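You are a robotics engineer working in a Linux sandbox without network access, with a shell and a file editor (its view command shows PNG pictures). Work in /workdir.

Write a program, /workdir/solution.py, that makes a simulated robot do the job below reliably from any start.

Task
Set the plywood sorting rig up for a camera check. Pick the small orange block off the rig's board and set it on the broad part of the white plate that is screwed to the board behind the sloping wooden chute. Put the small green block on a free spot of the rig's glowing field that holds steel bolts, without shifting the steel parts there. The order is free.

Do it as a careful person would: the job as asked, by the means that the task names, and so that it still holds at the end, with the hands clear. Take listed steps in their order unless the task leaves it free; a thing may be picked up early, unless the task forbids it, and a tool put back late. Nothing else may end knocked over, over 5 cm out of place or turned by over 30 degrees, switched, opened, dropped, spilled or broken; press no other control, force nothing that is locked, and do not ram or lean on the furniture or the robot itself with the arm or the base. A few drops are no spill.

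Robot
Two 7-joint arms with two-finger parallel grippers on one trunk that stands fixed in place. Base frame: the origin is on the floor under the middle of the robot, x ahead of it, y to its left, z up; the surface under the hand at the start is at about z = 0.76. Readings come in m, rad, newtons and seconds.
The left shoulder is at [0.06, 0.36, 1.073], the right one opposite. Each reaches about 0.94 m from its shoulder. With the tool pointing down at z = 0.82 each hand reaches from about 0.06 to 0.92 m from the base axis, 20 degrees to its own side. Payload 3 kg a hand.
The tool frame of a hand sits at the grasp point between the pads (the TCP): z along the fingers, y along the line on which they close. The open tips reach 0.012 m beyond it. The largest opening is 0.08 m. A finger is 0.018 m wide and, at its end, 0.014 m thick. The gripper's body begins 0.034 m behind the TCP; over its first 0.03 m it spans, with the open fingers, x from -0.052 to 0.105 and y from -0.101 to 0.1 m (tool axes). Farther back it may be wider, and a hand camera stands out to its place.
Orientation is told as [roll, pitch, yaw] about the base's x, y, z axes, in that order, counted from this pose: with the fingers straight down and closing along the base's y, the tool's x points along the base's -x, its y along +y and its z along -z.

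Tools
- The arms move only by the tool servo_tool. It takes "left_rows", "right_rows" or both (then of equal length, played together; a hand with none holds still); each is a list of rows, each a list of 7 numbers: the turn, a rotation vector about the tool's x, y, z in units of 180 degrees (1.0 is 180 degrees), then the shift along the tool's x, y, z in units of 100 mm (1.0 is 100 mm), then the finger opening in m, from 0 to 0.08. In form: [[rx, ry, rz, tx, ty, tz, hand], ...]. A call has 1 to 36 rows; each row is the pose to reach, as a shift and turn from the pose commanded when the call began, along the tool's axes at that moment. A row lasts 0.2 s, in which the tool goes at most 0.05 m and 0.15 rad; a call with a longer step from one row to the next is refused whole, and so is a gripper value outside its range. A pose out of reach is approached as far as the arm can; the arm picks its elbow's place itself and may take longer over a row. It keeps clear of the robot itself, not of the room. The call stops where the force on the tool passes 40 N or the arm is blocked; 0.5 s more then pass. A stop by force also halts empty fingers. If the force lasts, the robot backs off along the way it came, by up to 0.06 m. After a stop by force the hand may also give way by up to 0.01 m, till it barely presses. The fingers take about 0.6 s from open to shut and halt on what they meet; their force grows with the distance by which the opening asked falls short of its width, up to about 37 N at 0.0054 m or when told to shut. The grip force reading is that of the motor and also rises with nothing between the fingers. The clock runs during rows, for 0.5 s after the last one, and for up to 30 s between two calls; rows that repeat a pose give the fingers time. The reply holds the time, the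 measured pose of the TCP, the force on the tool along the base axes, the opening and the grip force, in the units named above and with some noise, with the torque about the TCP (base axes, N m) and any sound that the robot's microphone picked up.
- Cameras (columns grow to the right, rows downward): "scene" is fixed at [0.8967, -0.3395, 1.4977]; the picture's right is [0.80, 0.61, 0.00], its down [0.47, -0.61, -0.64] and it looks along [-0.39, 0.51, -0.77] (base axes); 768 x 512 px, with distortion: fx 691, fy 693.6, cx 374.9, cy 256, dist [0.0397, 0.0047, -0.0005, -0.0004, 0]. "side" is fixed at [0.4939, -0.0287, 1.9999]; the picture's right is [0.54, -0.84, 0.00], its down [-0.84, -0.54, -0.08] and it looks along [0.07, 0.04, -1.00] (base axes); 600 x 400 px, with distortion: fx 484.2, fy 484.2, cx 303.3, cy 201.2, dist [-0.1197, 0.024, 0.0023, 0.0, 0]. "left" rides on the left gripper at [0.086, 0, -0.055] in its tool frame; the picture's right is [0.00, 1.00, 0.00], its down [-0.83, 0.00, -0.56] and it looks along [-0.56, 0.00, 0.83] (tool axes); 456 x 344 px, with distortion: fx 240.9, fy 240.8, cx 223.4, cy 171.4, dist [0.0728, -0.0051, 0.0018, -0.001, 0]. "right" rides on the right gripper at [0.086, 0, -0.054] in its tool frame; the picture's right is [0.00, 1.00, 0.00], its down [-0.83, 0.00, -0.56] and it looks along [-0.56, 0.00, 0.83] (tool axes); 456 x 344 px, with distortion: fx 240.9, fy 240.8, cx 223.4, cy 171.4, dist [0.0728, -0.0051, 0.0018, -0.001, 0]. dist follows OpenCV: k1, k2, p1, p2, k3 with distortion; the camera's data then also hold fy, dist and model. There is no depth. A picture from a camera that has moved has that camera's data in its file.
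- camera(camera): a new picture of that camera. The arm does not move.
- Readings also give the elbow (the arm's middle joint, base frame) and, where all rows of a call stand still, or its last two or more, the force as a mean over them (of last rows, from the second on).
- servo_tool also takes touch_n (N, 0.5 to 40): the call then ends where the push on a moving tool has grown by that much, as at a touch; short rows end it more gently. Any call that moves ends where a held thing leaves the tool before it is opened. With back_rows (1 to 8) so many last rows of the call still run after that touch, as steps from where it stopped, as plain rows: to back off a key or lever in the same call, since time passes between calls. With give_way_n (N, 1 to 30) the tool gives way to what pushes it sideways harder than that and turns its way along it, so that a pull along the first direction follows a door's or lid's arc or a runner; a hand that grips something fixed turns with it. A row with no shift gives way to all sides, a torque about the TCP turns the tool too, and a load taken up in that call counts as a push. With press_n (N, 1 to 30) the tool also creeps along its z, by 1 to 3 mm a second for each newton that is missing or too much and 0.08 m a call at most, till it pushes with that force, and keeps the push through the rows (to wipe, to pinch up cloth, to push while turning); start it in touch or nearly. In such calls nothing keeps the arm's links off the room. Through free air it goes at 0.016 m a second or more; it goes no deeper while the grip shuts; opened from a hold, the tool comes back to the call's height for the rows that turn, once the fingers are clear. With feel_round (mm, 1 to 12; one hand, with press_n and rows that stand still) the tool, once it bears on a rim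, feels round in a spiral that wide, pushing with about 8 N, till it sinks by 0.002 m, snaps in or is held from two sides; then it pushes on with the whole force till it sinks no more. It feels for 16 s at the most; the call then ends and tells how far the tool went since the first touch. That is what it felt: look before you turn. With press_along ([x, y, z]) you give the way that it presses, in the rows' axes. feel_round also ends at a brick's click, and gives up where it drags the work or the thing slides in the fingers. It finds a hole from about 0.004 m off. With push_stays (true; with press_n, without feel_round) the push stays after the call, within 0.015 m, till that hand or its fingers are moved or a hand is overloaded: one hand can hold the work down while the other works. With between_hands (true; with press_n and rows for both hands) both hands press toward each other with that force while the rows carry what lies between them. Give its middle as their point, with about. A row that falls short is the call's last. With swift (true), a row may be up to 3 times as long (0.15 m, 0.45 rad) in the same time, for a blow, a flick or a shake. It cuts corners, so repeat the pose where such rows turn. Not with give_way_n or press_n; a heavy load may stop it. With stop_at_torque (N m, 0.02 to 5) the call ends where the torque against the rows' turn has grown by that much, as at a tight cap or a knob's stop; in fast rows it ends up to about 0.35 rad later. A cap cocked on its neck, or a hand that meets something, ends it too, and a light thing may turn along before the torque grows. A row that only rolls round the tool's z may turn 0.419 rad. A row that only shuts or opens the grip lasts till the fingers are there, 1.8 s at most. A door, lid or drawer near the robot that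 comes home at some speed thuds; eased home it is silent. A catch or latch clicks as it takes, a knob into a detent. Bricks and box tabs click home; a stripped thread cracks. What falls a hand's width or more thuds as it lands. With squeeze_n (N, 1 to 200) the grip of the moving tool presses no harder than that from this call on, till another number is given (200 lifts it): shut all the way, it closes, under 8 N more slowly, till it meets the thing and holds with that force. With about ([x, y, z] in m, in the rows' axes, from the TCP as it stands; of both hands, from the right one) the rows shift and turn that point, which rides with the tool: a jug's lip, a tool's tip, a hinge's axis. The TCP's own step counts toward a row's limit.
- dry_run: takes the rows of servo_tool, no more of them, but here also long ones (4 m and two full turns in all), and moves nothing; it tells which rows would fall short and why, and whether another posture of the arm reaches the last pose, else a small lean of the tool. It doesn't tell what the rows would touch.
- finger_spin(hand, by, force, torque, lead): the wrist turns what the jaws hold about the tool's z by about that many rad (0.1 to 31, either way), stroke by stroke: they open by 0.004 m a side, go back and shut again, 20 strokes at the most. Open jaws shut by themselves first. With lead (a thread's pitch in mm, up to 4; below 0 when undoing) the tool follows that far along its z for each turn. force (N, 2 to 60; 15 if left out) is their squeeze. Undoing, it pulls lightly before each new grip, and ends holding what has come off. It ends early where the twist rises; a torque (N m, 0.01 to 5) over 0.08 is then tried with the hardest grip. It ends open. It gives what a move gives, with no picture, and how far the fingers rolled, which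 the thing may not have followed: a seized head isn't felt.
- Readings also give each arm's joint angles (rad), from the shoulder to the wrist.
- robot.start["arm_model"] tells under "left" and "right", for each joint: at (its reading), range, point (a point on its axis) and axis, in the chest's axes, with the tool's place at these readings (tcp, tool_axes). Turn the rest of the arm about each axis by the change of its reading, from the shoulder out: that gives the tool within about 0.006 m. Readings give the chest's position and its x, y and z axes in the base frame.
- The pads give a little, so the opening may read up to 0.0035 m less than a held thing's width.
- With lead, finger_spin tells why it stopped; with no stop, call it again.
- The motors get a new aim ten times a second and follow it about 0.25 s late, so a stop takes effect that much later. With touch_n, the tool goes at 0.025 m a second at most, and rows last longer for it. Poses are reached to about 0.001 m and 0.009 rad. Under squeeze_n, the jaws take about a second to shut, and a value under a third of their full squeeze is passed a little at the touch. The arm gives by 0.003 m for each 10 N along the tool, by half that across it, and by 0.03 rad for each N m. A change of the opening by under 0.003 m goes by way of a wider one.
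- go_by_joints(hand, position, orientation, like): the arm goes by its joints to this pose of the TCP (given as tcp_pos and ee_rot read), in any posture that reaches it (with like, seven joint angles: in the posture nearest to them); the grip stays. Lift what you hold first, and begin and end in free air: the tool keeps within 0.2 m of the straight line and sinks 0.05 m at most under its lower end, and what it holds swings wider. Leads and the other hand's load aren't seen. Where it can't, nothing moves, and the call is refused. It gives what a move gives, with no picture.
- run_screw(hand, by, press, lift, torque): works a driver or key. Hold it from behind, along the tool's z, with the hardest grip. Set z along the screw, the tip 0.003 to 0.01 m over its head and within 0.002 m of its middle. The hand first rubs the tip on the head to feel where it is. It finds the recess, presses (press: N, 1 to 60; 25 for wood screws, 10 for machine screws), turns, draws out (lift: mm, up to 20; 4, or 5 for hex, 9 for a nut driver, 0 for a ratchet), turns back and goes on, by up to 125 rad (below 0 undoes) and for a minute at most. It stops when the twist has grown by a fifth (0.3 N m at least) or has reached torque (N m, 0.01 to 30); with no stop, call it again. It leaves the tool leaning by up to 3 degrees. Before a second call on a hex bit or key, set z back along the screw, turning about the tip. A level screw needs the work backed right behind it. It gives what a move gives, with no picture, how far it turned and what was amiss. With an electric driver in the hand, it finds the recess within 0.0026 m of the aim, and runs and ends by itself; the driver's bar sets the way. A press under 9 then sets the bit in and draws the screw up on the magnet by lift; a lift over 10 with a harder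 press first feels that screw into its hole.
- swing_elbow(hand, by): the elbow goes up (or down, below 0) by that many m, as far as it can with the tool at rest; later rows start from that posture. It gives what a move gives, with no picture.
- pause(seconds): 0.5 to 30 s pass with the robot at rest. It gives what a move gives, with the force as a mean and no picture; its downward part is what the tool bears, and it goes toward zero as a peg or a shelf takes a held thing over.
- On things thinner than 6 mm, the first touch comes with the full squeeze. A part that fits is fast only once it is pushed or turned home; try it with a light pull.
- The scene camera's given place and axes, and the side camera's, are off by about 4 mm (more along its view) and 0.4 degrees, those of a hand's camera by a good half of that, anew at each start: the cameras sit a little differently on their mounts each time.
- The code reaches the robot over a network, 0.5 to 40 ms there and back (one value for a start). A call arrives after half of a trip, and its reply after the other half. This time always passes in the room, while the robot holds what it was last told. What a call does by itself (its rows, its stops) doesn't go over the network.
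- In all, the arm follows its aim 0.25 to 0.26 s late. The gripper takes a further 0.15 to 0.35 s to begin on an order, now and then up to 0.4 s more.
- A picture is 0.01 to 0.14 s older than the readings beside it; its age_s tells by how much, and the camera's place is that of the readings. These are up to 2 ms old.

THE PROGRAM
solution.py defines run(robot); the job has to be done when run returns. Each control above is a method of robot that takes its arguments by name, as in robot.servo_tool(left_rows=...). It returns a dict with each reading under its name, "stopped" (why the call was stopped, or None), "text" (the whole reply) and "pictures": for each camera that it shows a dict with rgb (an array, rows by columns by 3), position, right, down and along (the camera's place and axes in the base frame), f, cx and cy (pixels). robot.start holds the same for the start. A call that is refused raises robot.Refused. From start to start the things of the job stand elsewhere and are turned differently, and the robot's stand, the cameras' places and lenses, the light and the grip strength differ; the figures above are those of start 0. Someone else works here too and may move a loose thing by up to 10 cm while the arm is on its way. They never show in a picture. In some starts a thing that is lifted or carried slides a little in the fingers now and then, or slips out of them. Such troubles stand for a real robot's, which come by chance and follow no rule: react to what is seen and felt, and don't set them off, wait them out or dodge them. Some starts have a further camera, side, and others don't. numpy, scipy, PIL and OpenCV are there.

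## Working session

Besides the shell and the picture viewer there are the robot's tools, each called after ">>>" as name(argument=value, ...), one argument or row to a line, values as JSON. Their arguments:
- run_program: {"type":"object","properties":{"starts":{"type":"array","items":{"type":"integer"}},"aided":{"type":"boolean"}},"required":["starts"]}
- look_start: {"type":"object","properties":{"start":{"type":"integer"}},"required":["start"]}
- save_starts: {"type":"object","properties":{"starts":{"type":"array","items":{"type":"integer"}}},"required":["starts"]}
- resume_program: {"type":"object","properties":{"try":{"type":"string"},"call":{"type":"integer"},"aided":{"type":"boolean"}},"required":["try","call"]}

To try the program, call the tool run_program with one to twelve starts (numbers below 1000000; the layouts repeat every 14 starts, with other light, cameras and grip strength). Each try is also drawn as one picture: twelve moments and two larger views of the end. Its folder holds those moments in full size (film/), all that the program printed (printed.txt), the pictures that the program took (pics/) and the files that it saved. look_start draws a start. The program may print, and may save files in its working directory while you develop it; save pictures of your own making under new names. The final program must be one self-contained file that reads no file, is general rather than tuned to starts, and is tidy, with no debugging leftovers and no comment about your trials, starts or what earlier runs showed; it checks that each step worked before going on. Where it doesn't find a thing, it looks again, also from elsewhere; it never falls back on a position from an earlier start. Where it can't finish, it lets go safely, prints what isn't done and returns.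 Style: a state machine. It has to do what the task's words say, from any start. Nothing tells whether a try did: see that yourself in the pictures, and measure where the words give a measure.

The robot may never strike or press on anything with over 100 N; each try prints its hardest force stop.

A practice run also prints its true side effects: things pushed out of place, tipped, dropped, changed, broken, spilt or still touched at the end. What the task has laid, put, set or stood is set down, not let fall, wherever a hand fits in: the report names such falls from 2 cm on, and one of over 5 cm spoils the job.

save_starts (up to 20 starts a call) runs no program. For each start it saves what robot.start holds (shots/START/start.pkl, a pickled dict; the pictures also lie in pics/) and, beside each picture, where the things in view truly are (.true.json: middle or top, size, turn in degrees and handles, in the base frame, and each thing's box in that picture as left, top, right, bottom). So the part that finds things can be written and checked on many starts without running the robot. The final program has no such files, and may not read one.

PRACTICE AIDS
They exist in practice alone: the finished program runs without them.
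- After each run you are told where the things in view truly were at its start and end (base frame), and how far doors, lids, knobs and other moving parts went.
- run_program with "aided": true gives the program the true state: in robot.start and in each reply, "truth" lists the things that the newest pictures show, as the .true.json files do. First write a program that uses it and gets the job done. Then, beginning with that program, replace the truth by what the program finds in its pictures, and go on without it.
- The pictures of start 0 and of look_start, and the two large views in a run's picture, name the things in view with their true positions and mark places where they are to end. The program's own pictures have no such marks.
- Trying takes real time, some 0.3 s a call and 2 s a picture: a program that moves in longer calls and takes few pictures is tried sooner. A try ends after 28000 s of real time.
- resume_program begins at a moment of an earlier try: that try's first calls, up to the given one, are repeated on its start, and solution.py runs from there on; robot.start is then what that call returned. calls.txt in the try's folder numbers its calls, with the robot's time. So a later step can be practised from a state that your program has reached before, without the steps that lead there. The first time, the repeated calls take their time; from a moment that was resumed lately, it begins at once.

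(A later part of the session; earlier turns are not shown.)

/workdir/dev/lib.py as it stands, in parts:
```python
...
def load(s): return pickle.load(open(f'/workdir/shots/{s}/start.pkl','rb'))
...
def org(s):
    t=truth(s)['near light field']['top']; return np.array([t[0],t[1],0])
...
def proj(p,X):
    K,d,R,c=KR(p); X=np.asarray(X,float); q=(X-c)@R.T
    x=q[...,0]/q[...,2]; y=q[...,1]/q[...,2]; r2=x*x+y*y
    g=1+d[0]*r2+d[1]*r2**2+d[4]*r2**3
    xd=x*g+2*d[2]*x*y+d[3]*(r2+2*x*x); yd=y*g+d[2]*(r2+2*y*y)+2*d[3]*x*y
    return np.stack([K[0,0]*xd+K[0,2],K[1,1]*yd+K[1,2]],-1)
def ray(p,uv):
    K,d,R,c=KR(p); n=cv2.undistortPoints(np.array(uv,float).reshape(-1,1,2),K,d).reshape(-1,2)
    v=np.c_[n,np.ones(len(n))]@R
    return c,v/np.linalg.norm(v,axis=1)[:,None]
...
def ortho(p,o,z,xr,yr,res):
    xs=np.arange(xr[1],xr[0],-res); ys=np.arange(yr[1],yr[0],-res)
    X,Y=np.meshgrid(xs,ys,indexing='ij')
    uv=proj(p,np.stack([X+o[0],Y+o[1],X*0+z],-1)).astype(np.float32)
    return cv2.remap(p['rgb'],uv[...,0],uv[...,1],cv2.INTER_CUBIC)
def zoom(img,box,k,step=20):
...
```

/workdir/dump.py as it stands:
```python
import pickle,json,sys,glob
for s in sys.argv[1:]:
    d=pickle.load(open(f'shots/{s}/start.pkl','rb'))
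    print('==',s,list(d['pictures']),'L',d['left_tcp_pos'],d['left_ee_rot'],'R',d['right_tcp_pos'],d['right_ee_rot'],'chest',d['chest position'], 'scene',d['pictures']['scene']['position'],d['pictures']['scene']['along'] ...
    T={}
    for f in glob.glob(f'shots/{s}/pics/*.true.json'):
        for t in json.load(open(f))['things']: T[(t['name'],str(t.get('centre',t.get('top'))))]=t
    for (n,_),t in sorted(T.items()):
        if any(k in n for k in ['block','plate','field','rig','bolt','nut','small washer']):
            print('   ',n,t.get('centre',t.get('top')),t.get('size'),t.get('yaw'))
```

View /workdir/runs/002_start1/film.png

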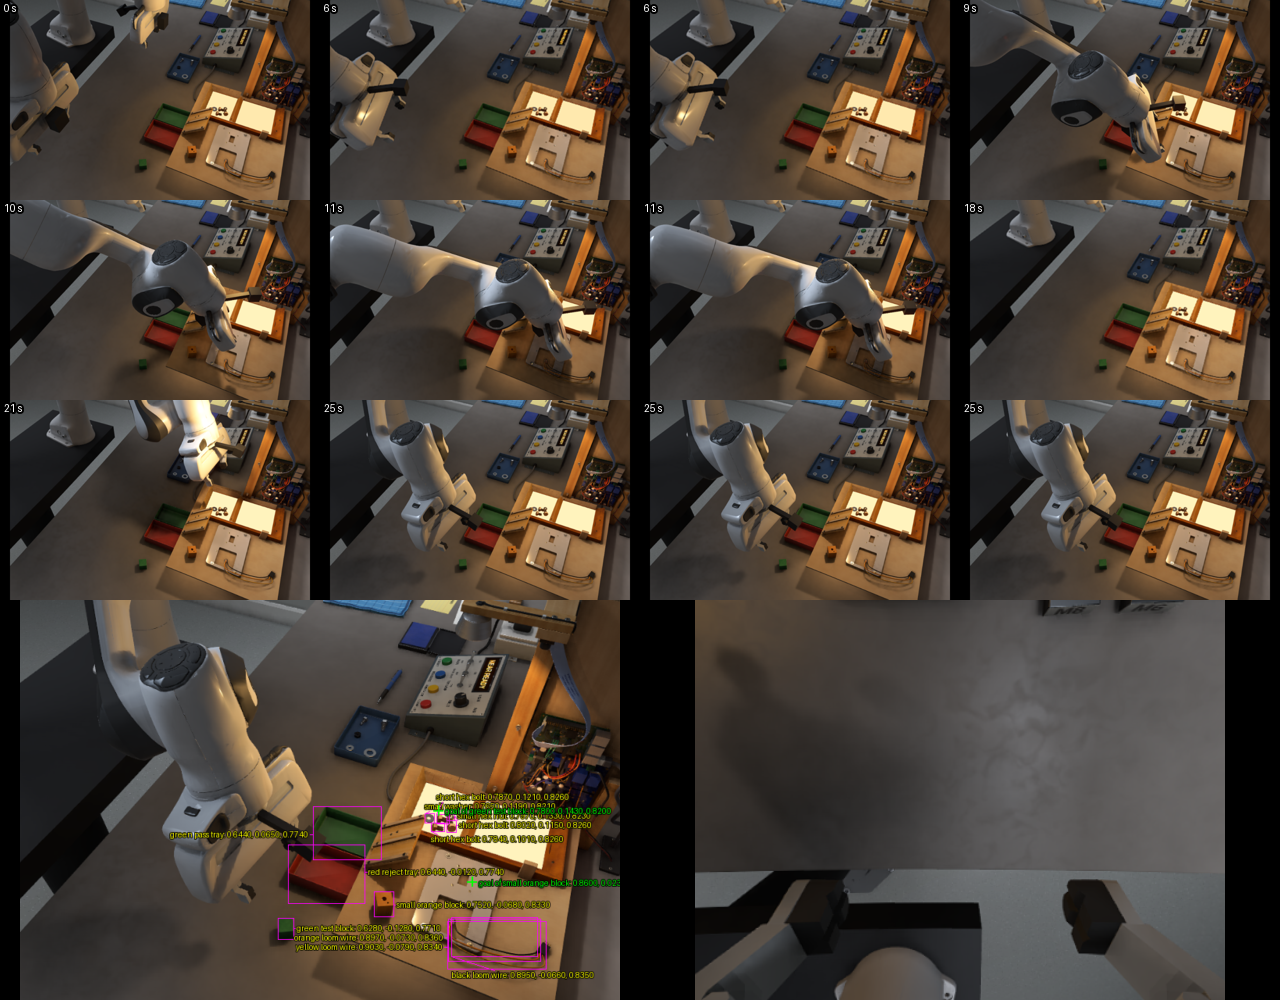

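```bash
cd /workdir; cat > dev/sheet.py <<'E'
import sys
from PIL import Image,ImageDraw
def sheet(files,out,cols=3,k=1.0):
    ims=[Image.open(f).convert('RGB') for f in files]
    ims=[i.resize((int(i.width*k),int(i.height*k)),Image.BICUBIC) for i in ims]
    w=max(i.width for i in ims);h=max(i.height for i in ims)
    W=Image.new('RGB',(w*cols,h*((len(ims)+cols-1)//cols)))
    for n,(f,i) in enumerate(zip(files,ims)):
        ImageDraw.Draw(i).text((2,2),'/'.join(f.split('/')[-3:]),fill='cyan'); W.paste(i,(n%cols*w,n//cols*h))
    W.save(out)
if __name__=='__main__': sheet(sys.argv[3:],'/tmp/o.png',int(sys.argv[1]),float(sys.argv[2]))
E
P=runs/002_start1/pics; python3 dev/sheet.py 3 1.3 $P/008_right.png $P/012_right.png $P/016_right.png $P/024_left.png $P/026_left.png $P/032_left.png
python3 - <<'E'
import pickle
L=pickle.load(open('/workdir/runs/002_start1/log.pkl','rb'))
for r in L:
    if r['pictures'] and 'taken' in r:
        for t in r['truth']:
            if 'wire' in t['name']: print(t)
        if any('wire' in t['name'] for t in r['truth']): break
E
```

```text
{'name': 'black loom wire', 'centre': [0.895, -0.066, 0.835], 'corners': [[0.953, -0.052, 0.824], [0.957, -0.047, 0.823], [0.844, -0.047, 0.828], [0.855, -0.073, 0.842]], 'top_z': 0.842}
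{'name': 'orange loom wire', 'centre': [0.897, -0.073, 0.836], 'corners': [[0.957, -0.061, 0.828], [0.961, -0.047, 0.823], [0.844, -0.049, 0.827], [0.847, -0.081, 0.841]], 'top_z': 0.841}
{'name': 'yellow loom wire', 'centre': [0.903, -0.079, 0.834], 'corners': [[0.966, -0.067, 0.828], [0.965, -0.047, 0.823], [0.844, -0.052, 0.826], [0.851, -0.086, 0.837]], 'top_z': 0.837}
```

View /tmp/o.png

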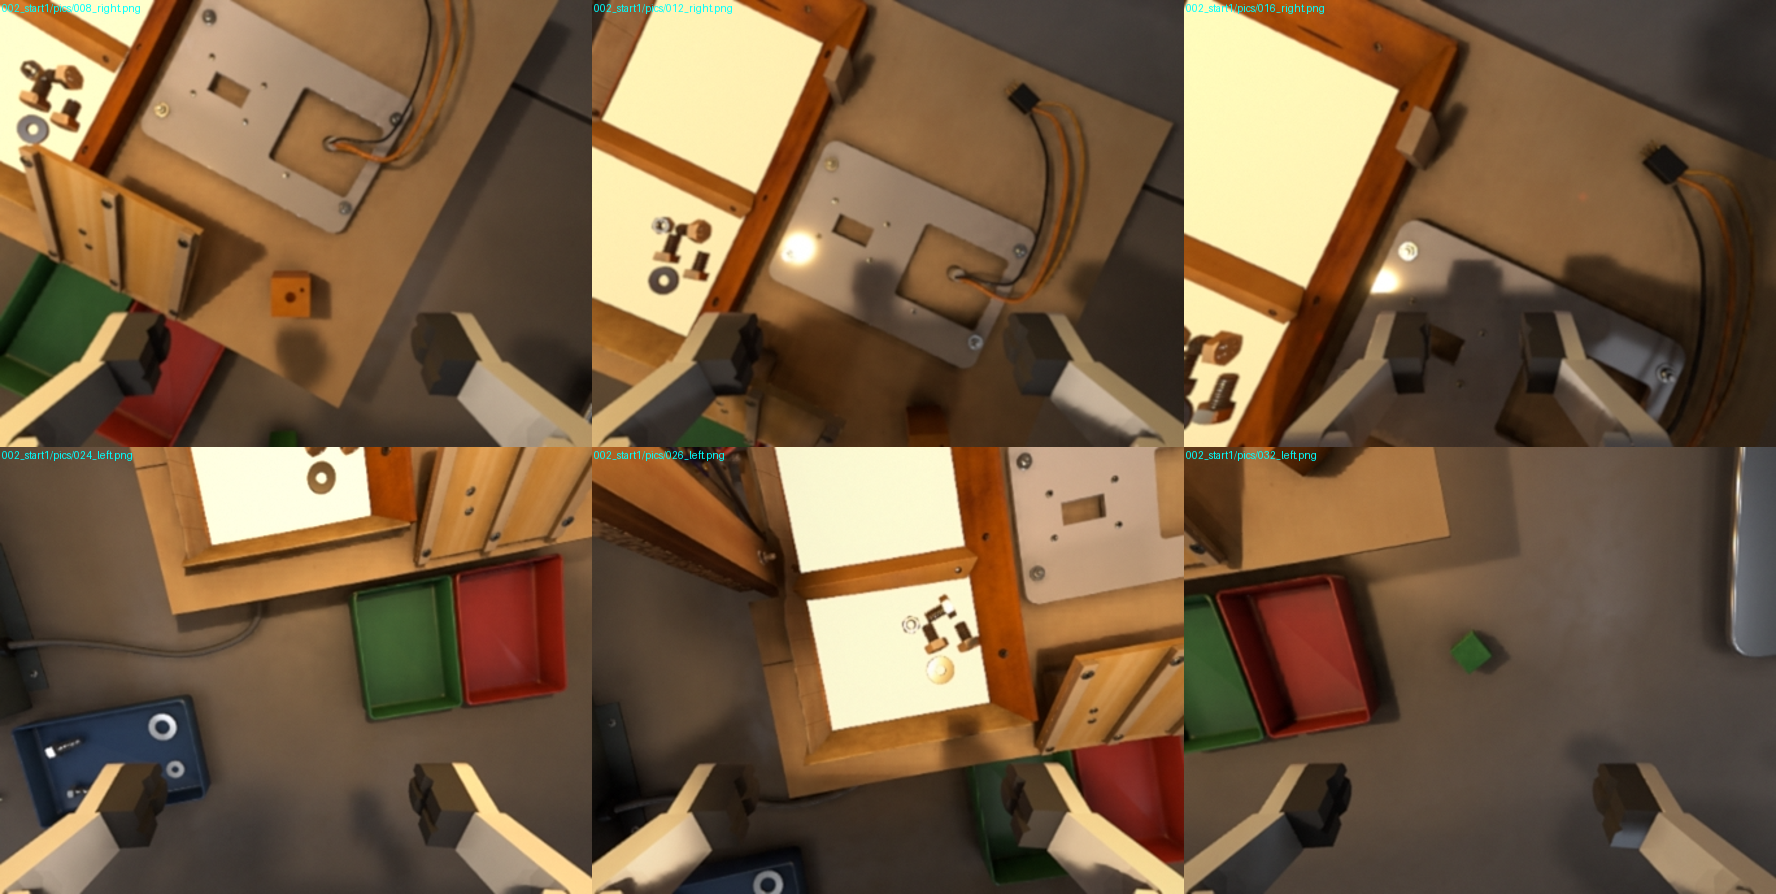

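```bash
cd /workdir/dev; cat >> lib.py <<'E'
def loadpic(f):
    p=json.load(open(f[:-4]+'.json')); p['rgb']=np.array(Image.open(f).convert('RGB'))
    for k in ('position','right','down','along'): p[k]=np.array(p[k])
    return p
def gridded(p,o,z,xr,yr,res,step=.01):
    im=Image.fromarray(ortho(p,o,z,xr,yr,res)); d=ImageDraw.Draw(im)
    for x in np.arange(np.ceil(xr[0]/step)*step,xr[1],step):
        d.text((0,(xr[1]-x)/res),f'{x*1000:.0f}',fill='blue')
        for y in np.arange(np.ceil(yr[0]/step)*step,yr[1],step):
            u,v=(yr[1]-y)/res,(xr[1]-x)/res
            d.ellipse([u-1,v-1,u+1,v+1],fill='blue')
    for y in np.arange(np.ceil(yr[0]/step)*step,yr[1],step): d.text(((yr[1]-y)/res,0),f'{y*1000:.0f}',fill='blue')
    return im
E
python3 - <<'E'
from lib import *
P='/workdir/runs/002_start1/pics/'; o=org(1)
W=Image.new('RGB',(1700,1300))
W.paste(gridded(loadpic(P+'026_left.png'),o,.82,(-.09,.13),(-.10,.11),.00025),(0,0))
W.paste(gridded(loadpic(P+'012_right.png'),o,.82,(-.03,.22),(-.10,.11),.00025),(850,0))
W.save('/tmp/o.png')
W=Image.new('RGB',(1700,800))
W.paste(gridded(loadpic(P+'008_right.png'),o,.827,(-.05,.14),(-.26,-.05),.00025),(0,0))
W.paste(gridded(loadpic(P+'012_right.png'),o,.827,(-.05,.14),(-.26,-.05),.00025),(850,0))
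W.save('/tmp/o2.png')
E
```

```text
(no output)
```

View /tmp/o.png

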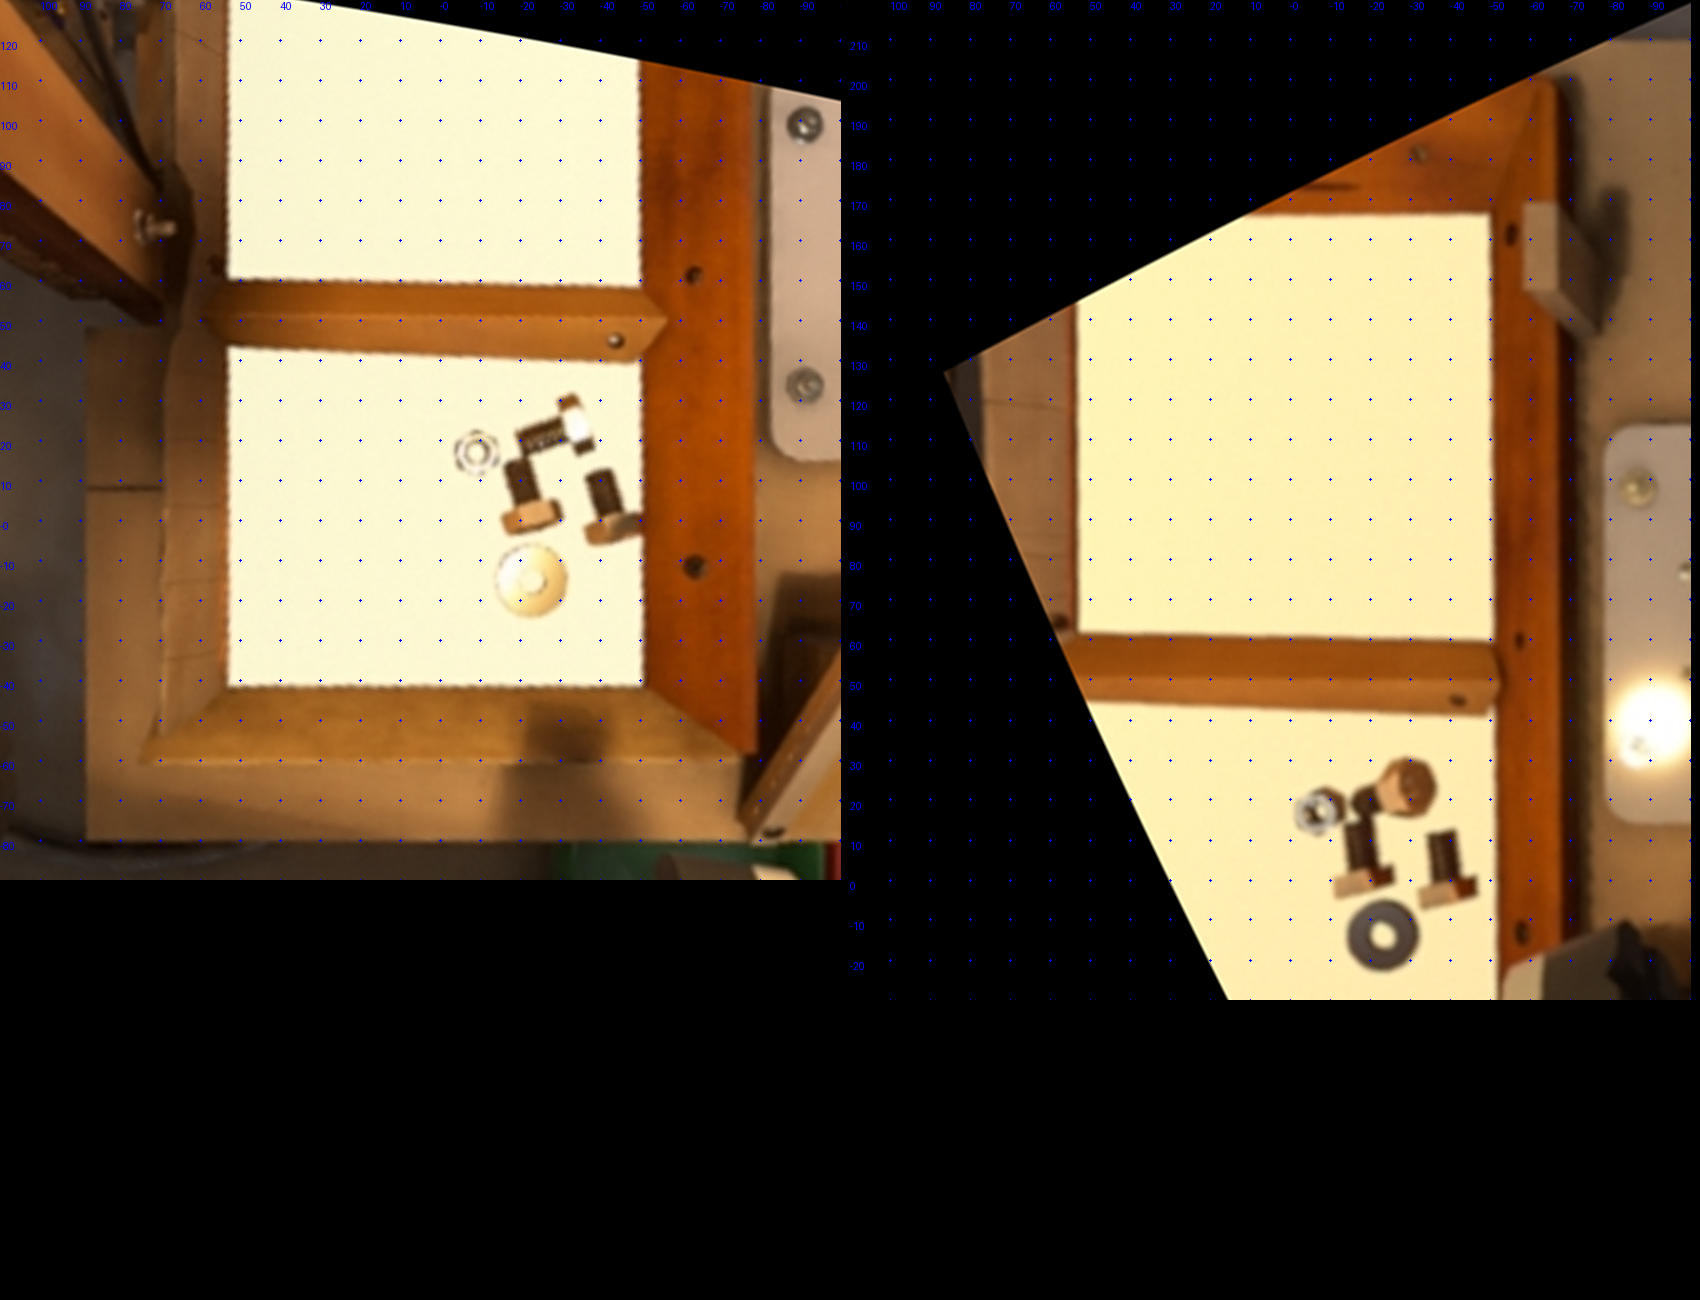

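View /tmp/o2.png

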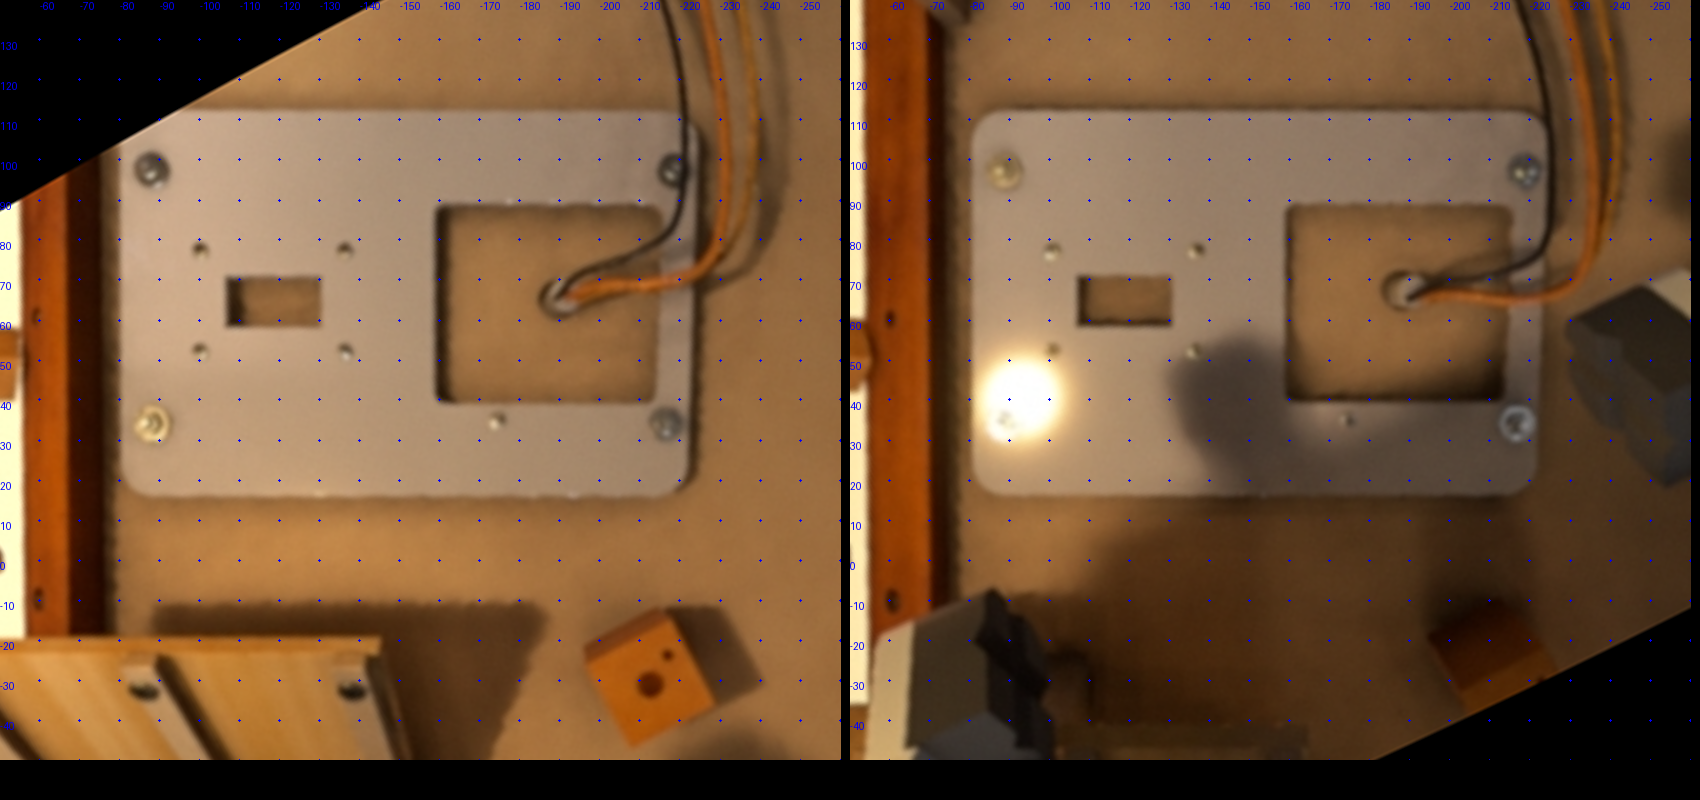

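```bash
cd /workdir/dev; python3 - <<'E'
from lib import *
P='/workdir/runs/002_start1/pics/'
pics=[loadpic(P+f) for f in ['008_right.png','012_right.png','032_left.png']]+[load(s)['pictures'][c] for s,c in [(3,'left'),(4,'right')]]
rows=[]
for p in pics:
    f=cv2.GaussianBlur(p['rgb'].astype(np.float32),(0,0),.8); R,G,B=f[...,0],f[...,1],f[...,2]
    a=(G-B)/(G+B+6); b=(R-G)/(R+G+6); g=(G-np.maximum(R,B))/(G+np.maximum(R,B)+6)
    cm=lambda v,lo,hi: cv2.applyColorMap((np.clip((v-lo)/(hi-lo),0,1)*255).astype(np.uint8),cv2.COLORMAP_TURBO)[...,::-1]
    rows.append(np.hstack([p['rgb'],cm(a,0,1),cm(b,0,.7),cm(g,-.3,.4)]))
Image.fromarray(np.vstack(rows)).save('/tmp/o.png')
E
```

```text
(no output)
```

View /tmp/o.png

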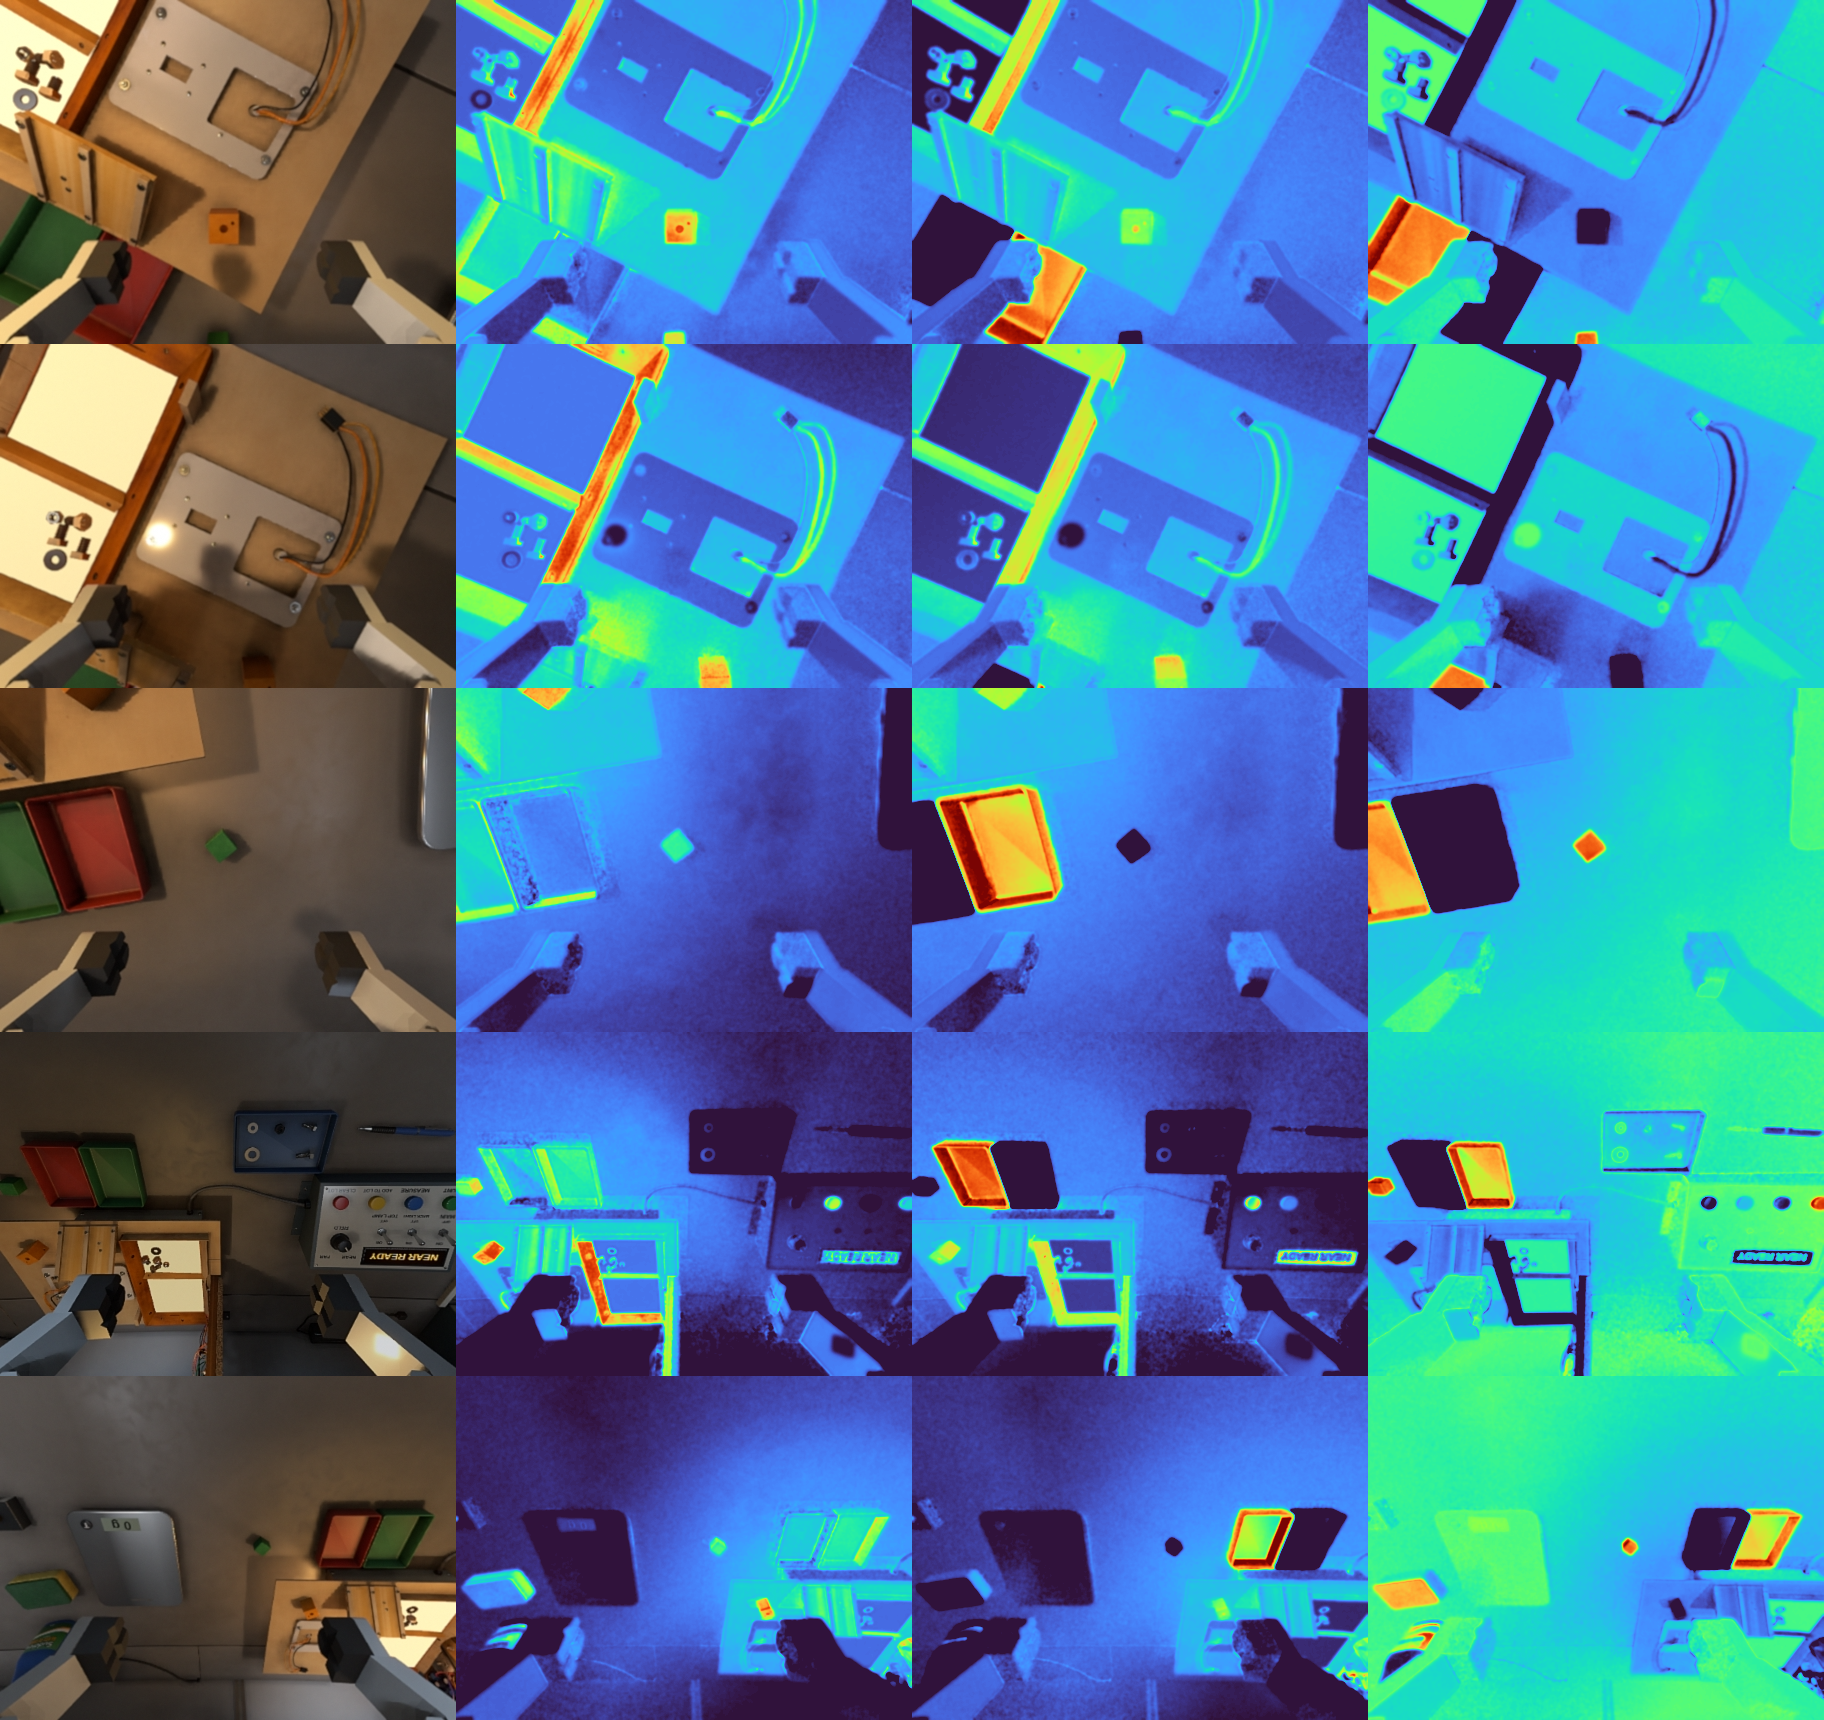

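>>> save_starts(
  starts=[14,15,16,17,18,19,20,21,22,23,24,25,26,27,28,29,30,31,32,33],
)

```text
shots/14: start.pkl, pics/000_scene.true.json, pics/000_right.true.json, pics/000_left.true.json, pics/000_side.true.json
shots/15: start.pkl, pics/000_scene.true.json, pics/000_right.true.json, pics/000_left.true.json, pics/000_side.true.json
shots/16: start.pkl, pics/000_scene.true.json, pics/000_right.true.json, pics/000_left.true.json, pics/000_side.true.json
shots/17: start.pkl, pics/000_scene.true.json, pics/000_right.true.json, pics/000_left.true.json, pics/000_side.true.json
shots/18: start.pkl, pics/000_scene.true.json, pics/000_right.true.json, pics/000_left.true.json, pics/000_side.true.json
shots/19: start.pkl, pics/000_scene.true.json, pics/000_right.true.json, pics/000_left.true.json, pics/000_side.true.json
shots/20: start.pkl, pics/000_scene.true.json, pics/000_right.true.json, pics/000_left.true.json, pics/000_side.true.json
shots/21: start.pkl, pics/000_scene.true.json, pics/000_right.true.json, pics/000_left.true.json, pics/000_side.true.json
shots/22: start.pkl, pics/000_scene.true.json, pics/000_right.true.json, pics/000_left.true.json, pics/000_side.true.json
shots/23: start.pkl, pics/000_scene.true.json, pics/000_right.true.json, pics/000_left.true.json, pics/000_side.true.json
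shots/24: start.pkl, pics/000_scene.true.json, pics/000_right.true.json, pics/000_left.true.json, pics/000_side.true.json
shots/25: start.pkl, pics/000_scene.true.json, pics/000_right.true.json, pics/000_left.true.json, pics/000_side.true.json
shots/26: start.pkl, pics/000_scene.true.json, pics/000_right.true.json, pics/000_left.true.json, pics/000_side.true.json
shots/27: start.pkl, pics/000_scene.true.json, pics/000_right.true.json, pics/000_left.true.json, pics/000_side.true.json
shots/28: start.pkl, pics/000_scene.true.json, pics/000_right.true.json, pics/000_left.true.json, pics/000_side.true.json
shots/29: start.pkl, pics/000_scene.true.json, pics/000_right.true.json, pics/000_left.true.json, pics/000_side.true.json
shots/30: start.pkl, pics/000_scene.true.json, pics/000_right.true.json, pics/000_left.true.json, pics/000_side.true.json
shots/31: start.pkl, pics/000_scene.true.json, pics/000_right.true.json, pics/000_left.true.json, pics/000_side.true.json
shots/32: start.pkl, pics/000_scene.true.json, pics/000_right.true.json, pics/000_left.true.json, pics/000_side.true.json
shots/33: start.pkl, pics/000_scene.true.json, pics/000_right.true.json, pics/000_left.true.json, pics/000_side.true.json
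```

```bash
cd /workdir; python3 dump.py $(seq 14 33) | grep -E "==|green|light|orange" | cut -c1-110 | paste - - - - | awk '{$1=$1};1' | cut -c1-260; cd dev; python3 - <<'E'
from lib import *
S={}
for s in range(34):
    d=load(s);o=org(s)
    for c,p in d['pictures'].items():
        T={t['name']:t for t in json.load(open(f'/workdir/shots/{s}/pics/000_{c}.true.json'))['things']}
        f=cv2.GaussianBlur(p['rgb'].astype(np.float32),(0,0),.8)
        pts={n:T[n]['centre'] for n in ('small orange block','green test block') if n in T}
        if c in('scene','side'): pts.update(board=o+[.15,-.13,.82],field=o+[-.01,.025,.82],plate=o+[.09,-.145,.827],red=o+[-.136,-.155,.765],greentray=o+[-.136,-.078,.765])
        for n,X in pts.items():
            u,v=np.round(proj(p,X)).astype(int)
            if 0<=u<f.shape[1] and 0<=v<f.shape[0]:
                R,G,B=f[v,u]; S.setdefault(n,[]).append([R,G,B,(G-B)/(G+B+6),(R-G)/(R+G+6),(G-max(R,B))/(G+max(R,B)+6)])
np.set_printoptions(precision=2,suppress=True)
for n,v in S.items(): print(n,len(v));print(np.percentile(v,[2,10,50,90,98],axis=0))
E
```

```text
== 14 ['scene', 'right', 'left', 'side'] L [0.5661, 0.2884, 1.0748] [0.0, 0.0, 0.0] R [0.5565, -0.2985, 0.9859 green test block [0.62, -0.106, 0.771] [0.022, 0.022, 0.022] 176.0 near light field [0.73, 0.143, 0.82] [0.1, 0.078] -90.0 small orange block [0.702,
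== 15 ['scene', 'right', 'left', 'side'] L [0.4866, 0.2426, 1.0548] [0.0, 0.0, 0.0] R [0.5149, -0.2768, 1.0493 green test block [0.628, -0.128, 0.771] [0.022, 0.022, 0.022] -61.0 near light field [0.78, 0.143, 0.82] [0.1, 0.078] -90.0 small orange block [0.752
== 16 ['scene', 'right', 'left', 'side'] L [0.5713, 0.2037, 1.023] [0.0, 0.0, 0.0] R [0.6248, -0.2746, 1.0473] green test block [0.648, -0.127, 0.771] [0.022, 0.022, 0.022] 150.0 near light field [0.78, 0.143, 0.82] [0.1, 0.078] -90.0 small orange block [0.752
== 17 ['scene', 'right', 'left', 'side'] L [0.5446, 0.2499, 0.9729] [0.0, 0.0, 0.0] R [0.6646, -0.1904, 1.0316 green test block [0.616, -0.052, 0.771] [0.022, 0.022, 0.022] -93.0 near light field [0.73, 0.193, 0.82] [0.1, 0.078] -90.0 small orange block [0.702
== 18 ['scene', 'right', 'left', 'side'] L [0.4774, 0.2475, 1.0181] [0.0, 0.0, 0.0] R [0.5074, -0.195, 1.0208] green test block [0.661, -0.152, 0.771] [0.022, 0.022, 0.022] 143.0 near light field [0.78, 0.143, 0.82] [0.1, 0.078] -90.0 small orange block [0.752
== 19 ['scene', 'right', 'left', 'side'] L [0.6111, 0.2142, 1.0514] [0.0, 0.0, 0.0] R [0.6295, -0.2868, 1.0033 green test block [0.666, -0.086, 0.771] [0.022, 0.022, 0.022] 64.0 near light field [0.78, 0.143, 0.82] [0.1, 0.078] -90.0 small orange block [0.752,
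== 20 ['scene', 'right', 'left', 'side'] L [0.6149, 0.1793, 1.0358] [0.0, 0.0, 0.0] R [0.6378, -0.267, 0.9806] green test block [0.617, -0.138, 0.771] [0.022, 0.022, 0.022] -41.0 near light field [0.73, 0.093, 0.82] [0.1, 0.078] -90.0 small orange block [0.702
== 21 ['scene', 'right', 'left', 'side'] L [0.5748, 0.1961, 1.0445] [0.0, 0.0, 0.0] R [0.5787, -0.2443, 1.0446 green test block [0.592, -0.126, 0.771] [0.022, 0.022, 0.022] -139.0 near light field [0.78, 0.143, 0.82] [0.1, 0.078] -90.0 small orange block [0.75
== 22 ['scene', 'right', 'left', 'side'] L [0.6117, 0.2511, 1.0521] [0.0, 0.0, 0.0] R [0.5405, -0.1972, 1.037] green test block [0.555, -0.041, 0.771] [0.022, 0.022, 0.022] 99.0 near light field [0.73, 0.193, 0.82] [0.1, 0.078] -90.0 small orange block [0.702,
== 23 ['scene', 'right', 'left', 'side'] L [0.6038, 0.1717, 1.0007] [0.0, 0.0, 0.0] R [0.4881, -0.2427, 1.0444 green test block [0.55, -0.159, 0.771] [0.022, 0.022, 0.022] -75.0 near light field [0.73, 0.093, 0.82] [0.1, 0.078] -90.0 small orange block [0.702,
== 24 ['scene', 'right', 'left', 'side'] L [0.5803, 0.2227, 0.9973] [0.0, 0.0, 0.0] R [0.5254, -0.1981, 1.0473 green test block [0.551, -0.136, 0.771] [0.022, 0.022, 0.022] 175.0 near light field [0.73, 0.143, 0.82] [0.1, 0.078] -90.0 small orange block [0.702
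== 25 ['scene', 'right', 'left', 'side'] L [0.5034, 0.1917, 1.0757] [0.0, 0.0, 0.0] R [0.5163, -0.1983, 1.0248 green test block [0.611, -0.157, 0.771] [0.022, 0.022, 0.022] 36.0 near light field [0.73, 0.143, 0.82] [0.1, 0.078] -90.0 small orange block [0.702,
== 26 ['scene', 'right', 'left', 'side'] L [0.5605, 0.3065, 1.022] [0.0, 0.0, 0.0] R [0.5453, -0.2016, 1.0192] green test block [0.58, -0.119, 0.771] [0.022, 0.022, 0.022] -28.0 near light field [0.73, 0.193, 0.82] [0.1, 0.078] -90.0 small orange block [0.702,
== 27 ['scene', 'right', 'left', 'side'] L [0.4837, 0.2026, 1.0108] [0.0, 0.0, -0.002] R [0.5561, -0.1858, 1.0 green test block [0.571, -0.091, 0.771] [0.022, 0.022, 0.022] 117.0 near light field [0.73, 0.143, 0.82] [0.1, 0.078] -90.0 small orange block [0.702
== 28 ['scene', 'right', 'left', 'side'] L [0.5474, 0.2508, 1.0399] [0.0, 0.0, 0.0] R [0.5707, -0.2061, 1.015] green test block [0.62, -0.106, 0.771] [0.022, 0.022, 0.022] 176.0 near light field [0.73, 0.143, 0.82] [0.1, 0.078] -90.0 small orange block [0.702,
== 29 ['scene', 'right', 'left', 'side'] L [0.5097, 0.1547, 1.0144] [0.0, 0.0, 0.0] R [0.5384, -0.2605, 1.0677 green test block [0.628, -0.128, 0.771] [0.022, 0.022, 0.022] -61.0 near light field [0.78, 0.143, 0.82] [0.1, 0.078] -90.0 small orange block [0.752
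== 30 ['scene', 'right', 'left', 'side'] L [0.4887, 0.1935, 0.9829] [0.0, 0.0, -0.002] R [0.5479, -0.2817, 0.9 green test block [0.648, -0.127, 0.771] [0.022, 0.022, 0.022] 150.0 near light field [0.78, 0.143, 0.82] [0.1, 0.078] -90.0 small orange block [0.752
== 31 ['scene', 'right', 'left', 'side'] L [0.5268, 0.3166, 1.0217] [0.0, 0.0, 0.0] R [0.5343, -0.2081, 1.0653 green test block [0.616, -0.052, 0.771] [0.022, 0.022, 0.022] -93.0 near light field [0.73, 0.193, 0.82] [0.1, 0.078] -90.0 small orange block [0.702
== 32 ['scene', 'right', 'left', 'side'] L [0.5389, 0.2418, 1.0619] [0.0, 0.0, 0.0] R [0.5476, -0.236, 0.9817] green test block [0.661, -0.152, 0.771] [0.022, 0.022, 0.022] 144.0 near light field [0.78, 0.143, 0.82] [0.1, 0.078] -90.0 small orange block [0.752
== 33 ['scene', 'right', 'left', 'side'] L [0.6479, 0.2571, 0.9971] [0.0, 0.0, 0.0] R [0.5029, -0.1541, 1.0519 green test block [0.666, -0.086, 0.771] [0.022, 0.022, 0.022] 64.0 near light field [0.78, 0.143, 0.82] [0.1, 0.078] -90.0 small orange block [0.752,
small orange block 123
[[ 21.05  21.15   0.04  -0.02  -0.    -0.41]
 [ 81.13  37.32   0.38   0.45   0.26  -0.39]
 [144.22  65.06  10.27   0.68   0.32  -0.32]
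 [183.36 101.26  31.77   0.89   0.39  -0.26]
 [203.15 116.43  71.64   0.91   0.41  -0.03]]
green test block 110
[[ 7.84 21.32  6.03  0.31 -0.35  0.11]
 [25.13 51.64 18.98  0.34 -0.3   0.15]
 [44.35 73.78 31.59  0.38 -0.25  0.25]
 [61.92 88.1  38.95  0.43 -0.15  0.3 ]
 [70.71 98.28 46.65  0.55 -0.11  0.35]]
board 68
[[ 67.54  49.18  28.57   0.04   0.03  -0.16]
 [150.26 111.12  69.22   0.21   0.12  -0.16]
 [170.52 128.24  81.91   0.22   0.14  -0.14]
 [196.15 145.51  92.16   0.24   0.16  -0.12]
 [205.54 155.57 102.57   0.24   0.16  -0.06]]
field 68
[[158.61 136.12  95.03   0.03  -0.    -0.06]
 [233.88 220.75 168.92   0.09  -0.    -0.04]
 [254.18 241.94 185.51   0.12   0.02  -0.02]
 [254.89 254.8  206.71   0.15   0.04   0.  ]
 [254.99 254.97 239.43   0.18   0.06   0.  ]]
plate 68
[[145.76 123.35 107.83   0.06   0.05  -0.1 ]
 [160.04 138.8  115.93   0.08   0.06  -0.09]
 [178.58 153.53 128.12   0.09   0.08  -0.08]
 [204.77 170.56 141.02   0.1    0.09  -0.06]
 [214.71 182.57 153.94   0.11   0.1   -0.05]]
red 68
[[103.34  30.76  18.36   0.09   0.33  -0.56]
 [111.5   33.7   22.15   0.13   0.41  -0.54]
 [124.33  40.38  27.76   0.19   0.49  -0.49]
 [146.66  54.8   35.76   0.25   0.54  -0.41]
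 [162.99  77.42  44.23   0.26   0.56  -0.33]]
greentray 68
[[ 42.24  68.22  32.79   0.27  -0.24  -0.01]
 [ 43.99  71.39  34.36   0.29  -0.23   0.01]
 [ 57.17  80.16  40.66   0.32  -0.17   0.17]
 [ 95.79 100.49  55.02   0.34  -0.01   0.23]
 [107.48 114.46  59.28   0.35   0.     0.24]]
```

```bash
cd /workdir/dev; python3 - <<'E'
from lib import *
print({(c,p.get('model'),p['rgb'].shape) for s in range(34) for c,p in load(s)['pictures'].items()})
P='/workdir/runs/002_start1/pics/'; o=org(1)
def tri2(obs):
    A=np.zeros((3,3));b=np.zeros(3);L=[]
    for f,uv in obs:
        c,v=ray(loadpic(P+f),uv); c=c-o; v=v[0]; M=np.eye(3)-np.outer(v,v);A+=M;b+=M@c;L.append((M,c))
    X=np.linalg.solve(A,b); return (X-[0,0,.82]).round(4),[round(float(np.linalg.norm(M@(X-c))),4) for M,c in L]
W=Image.new('RGB',(1824,1376))
for i,f in enumerate(['008_right.png','012_right.png','024_left.png','026_left.png']):
    W.paste(zoom(loadpic(P+f)['rgb'],(0,0,456,344),2,40),((i%2)*912,(i//2)*688))
W.save('/tmp/o.png')
E
```

```text
{('scene', 'radial', (512, 768, 3)), ('right', 'radial', (344, 456, 3)), ('side', 'radial', (400, 600, 3)), ('left', 'radial', (344, 456, 3))}
```

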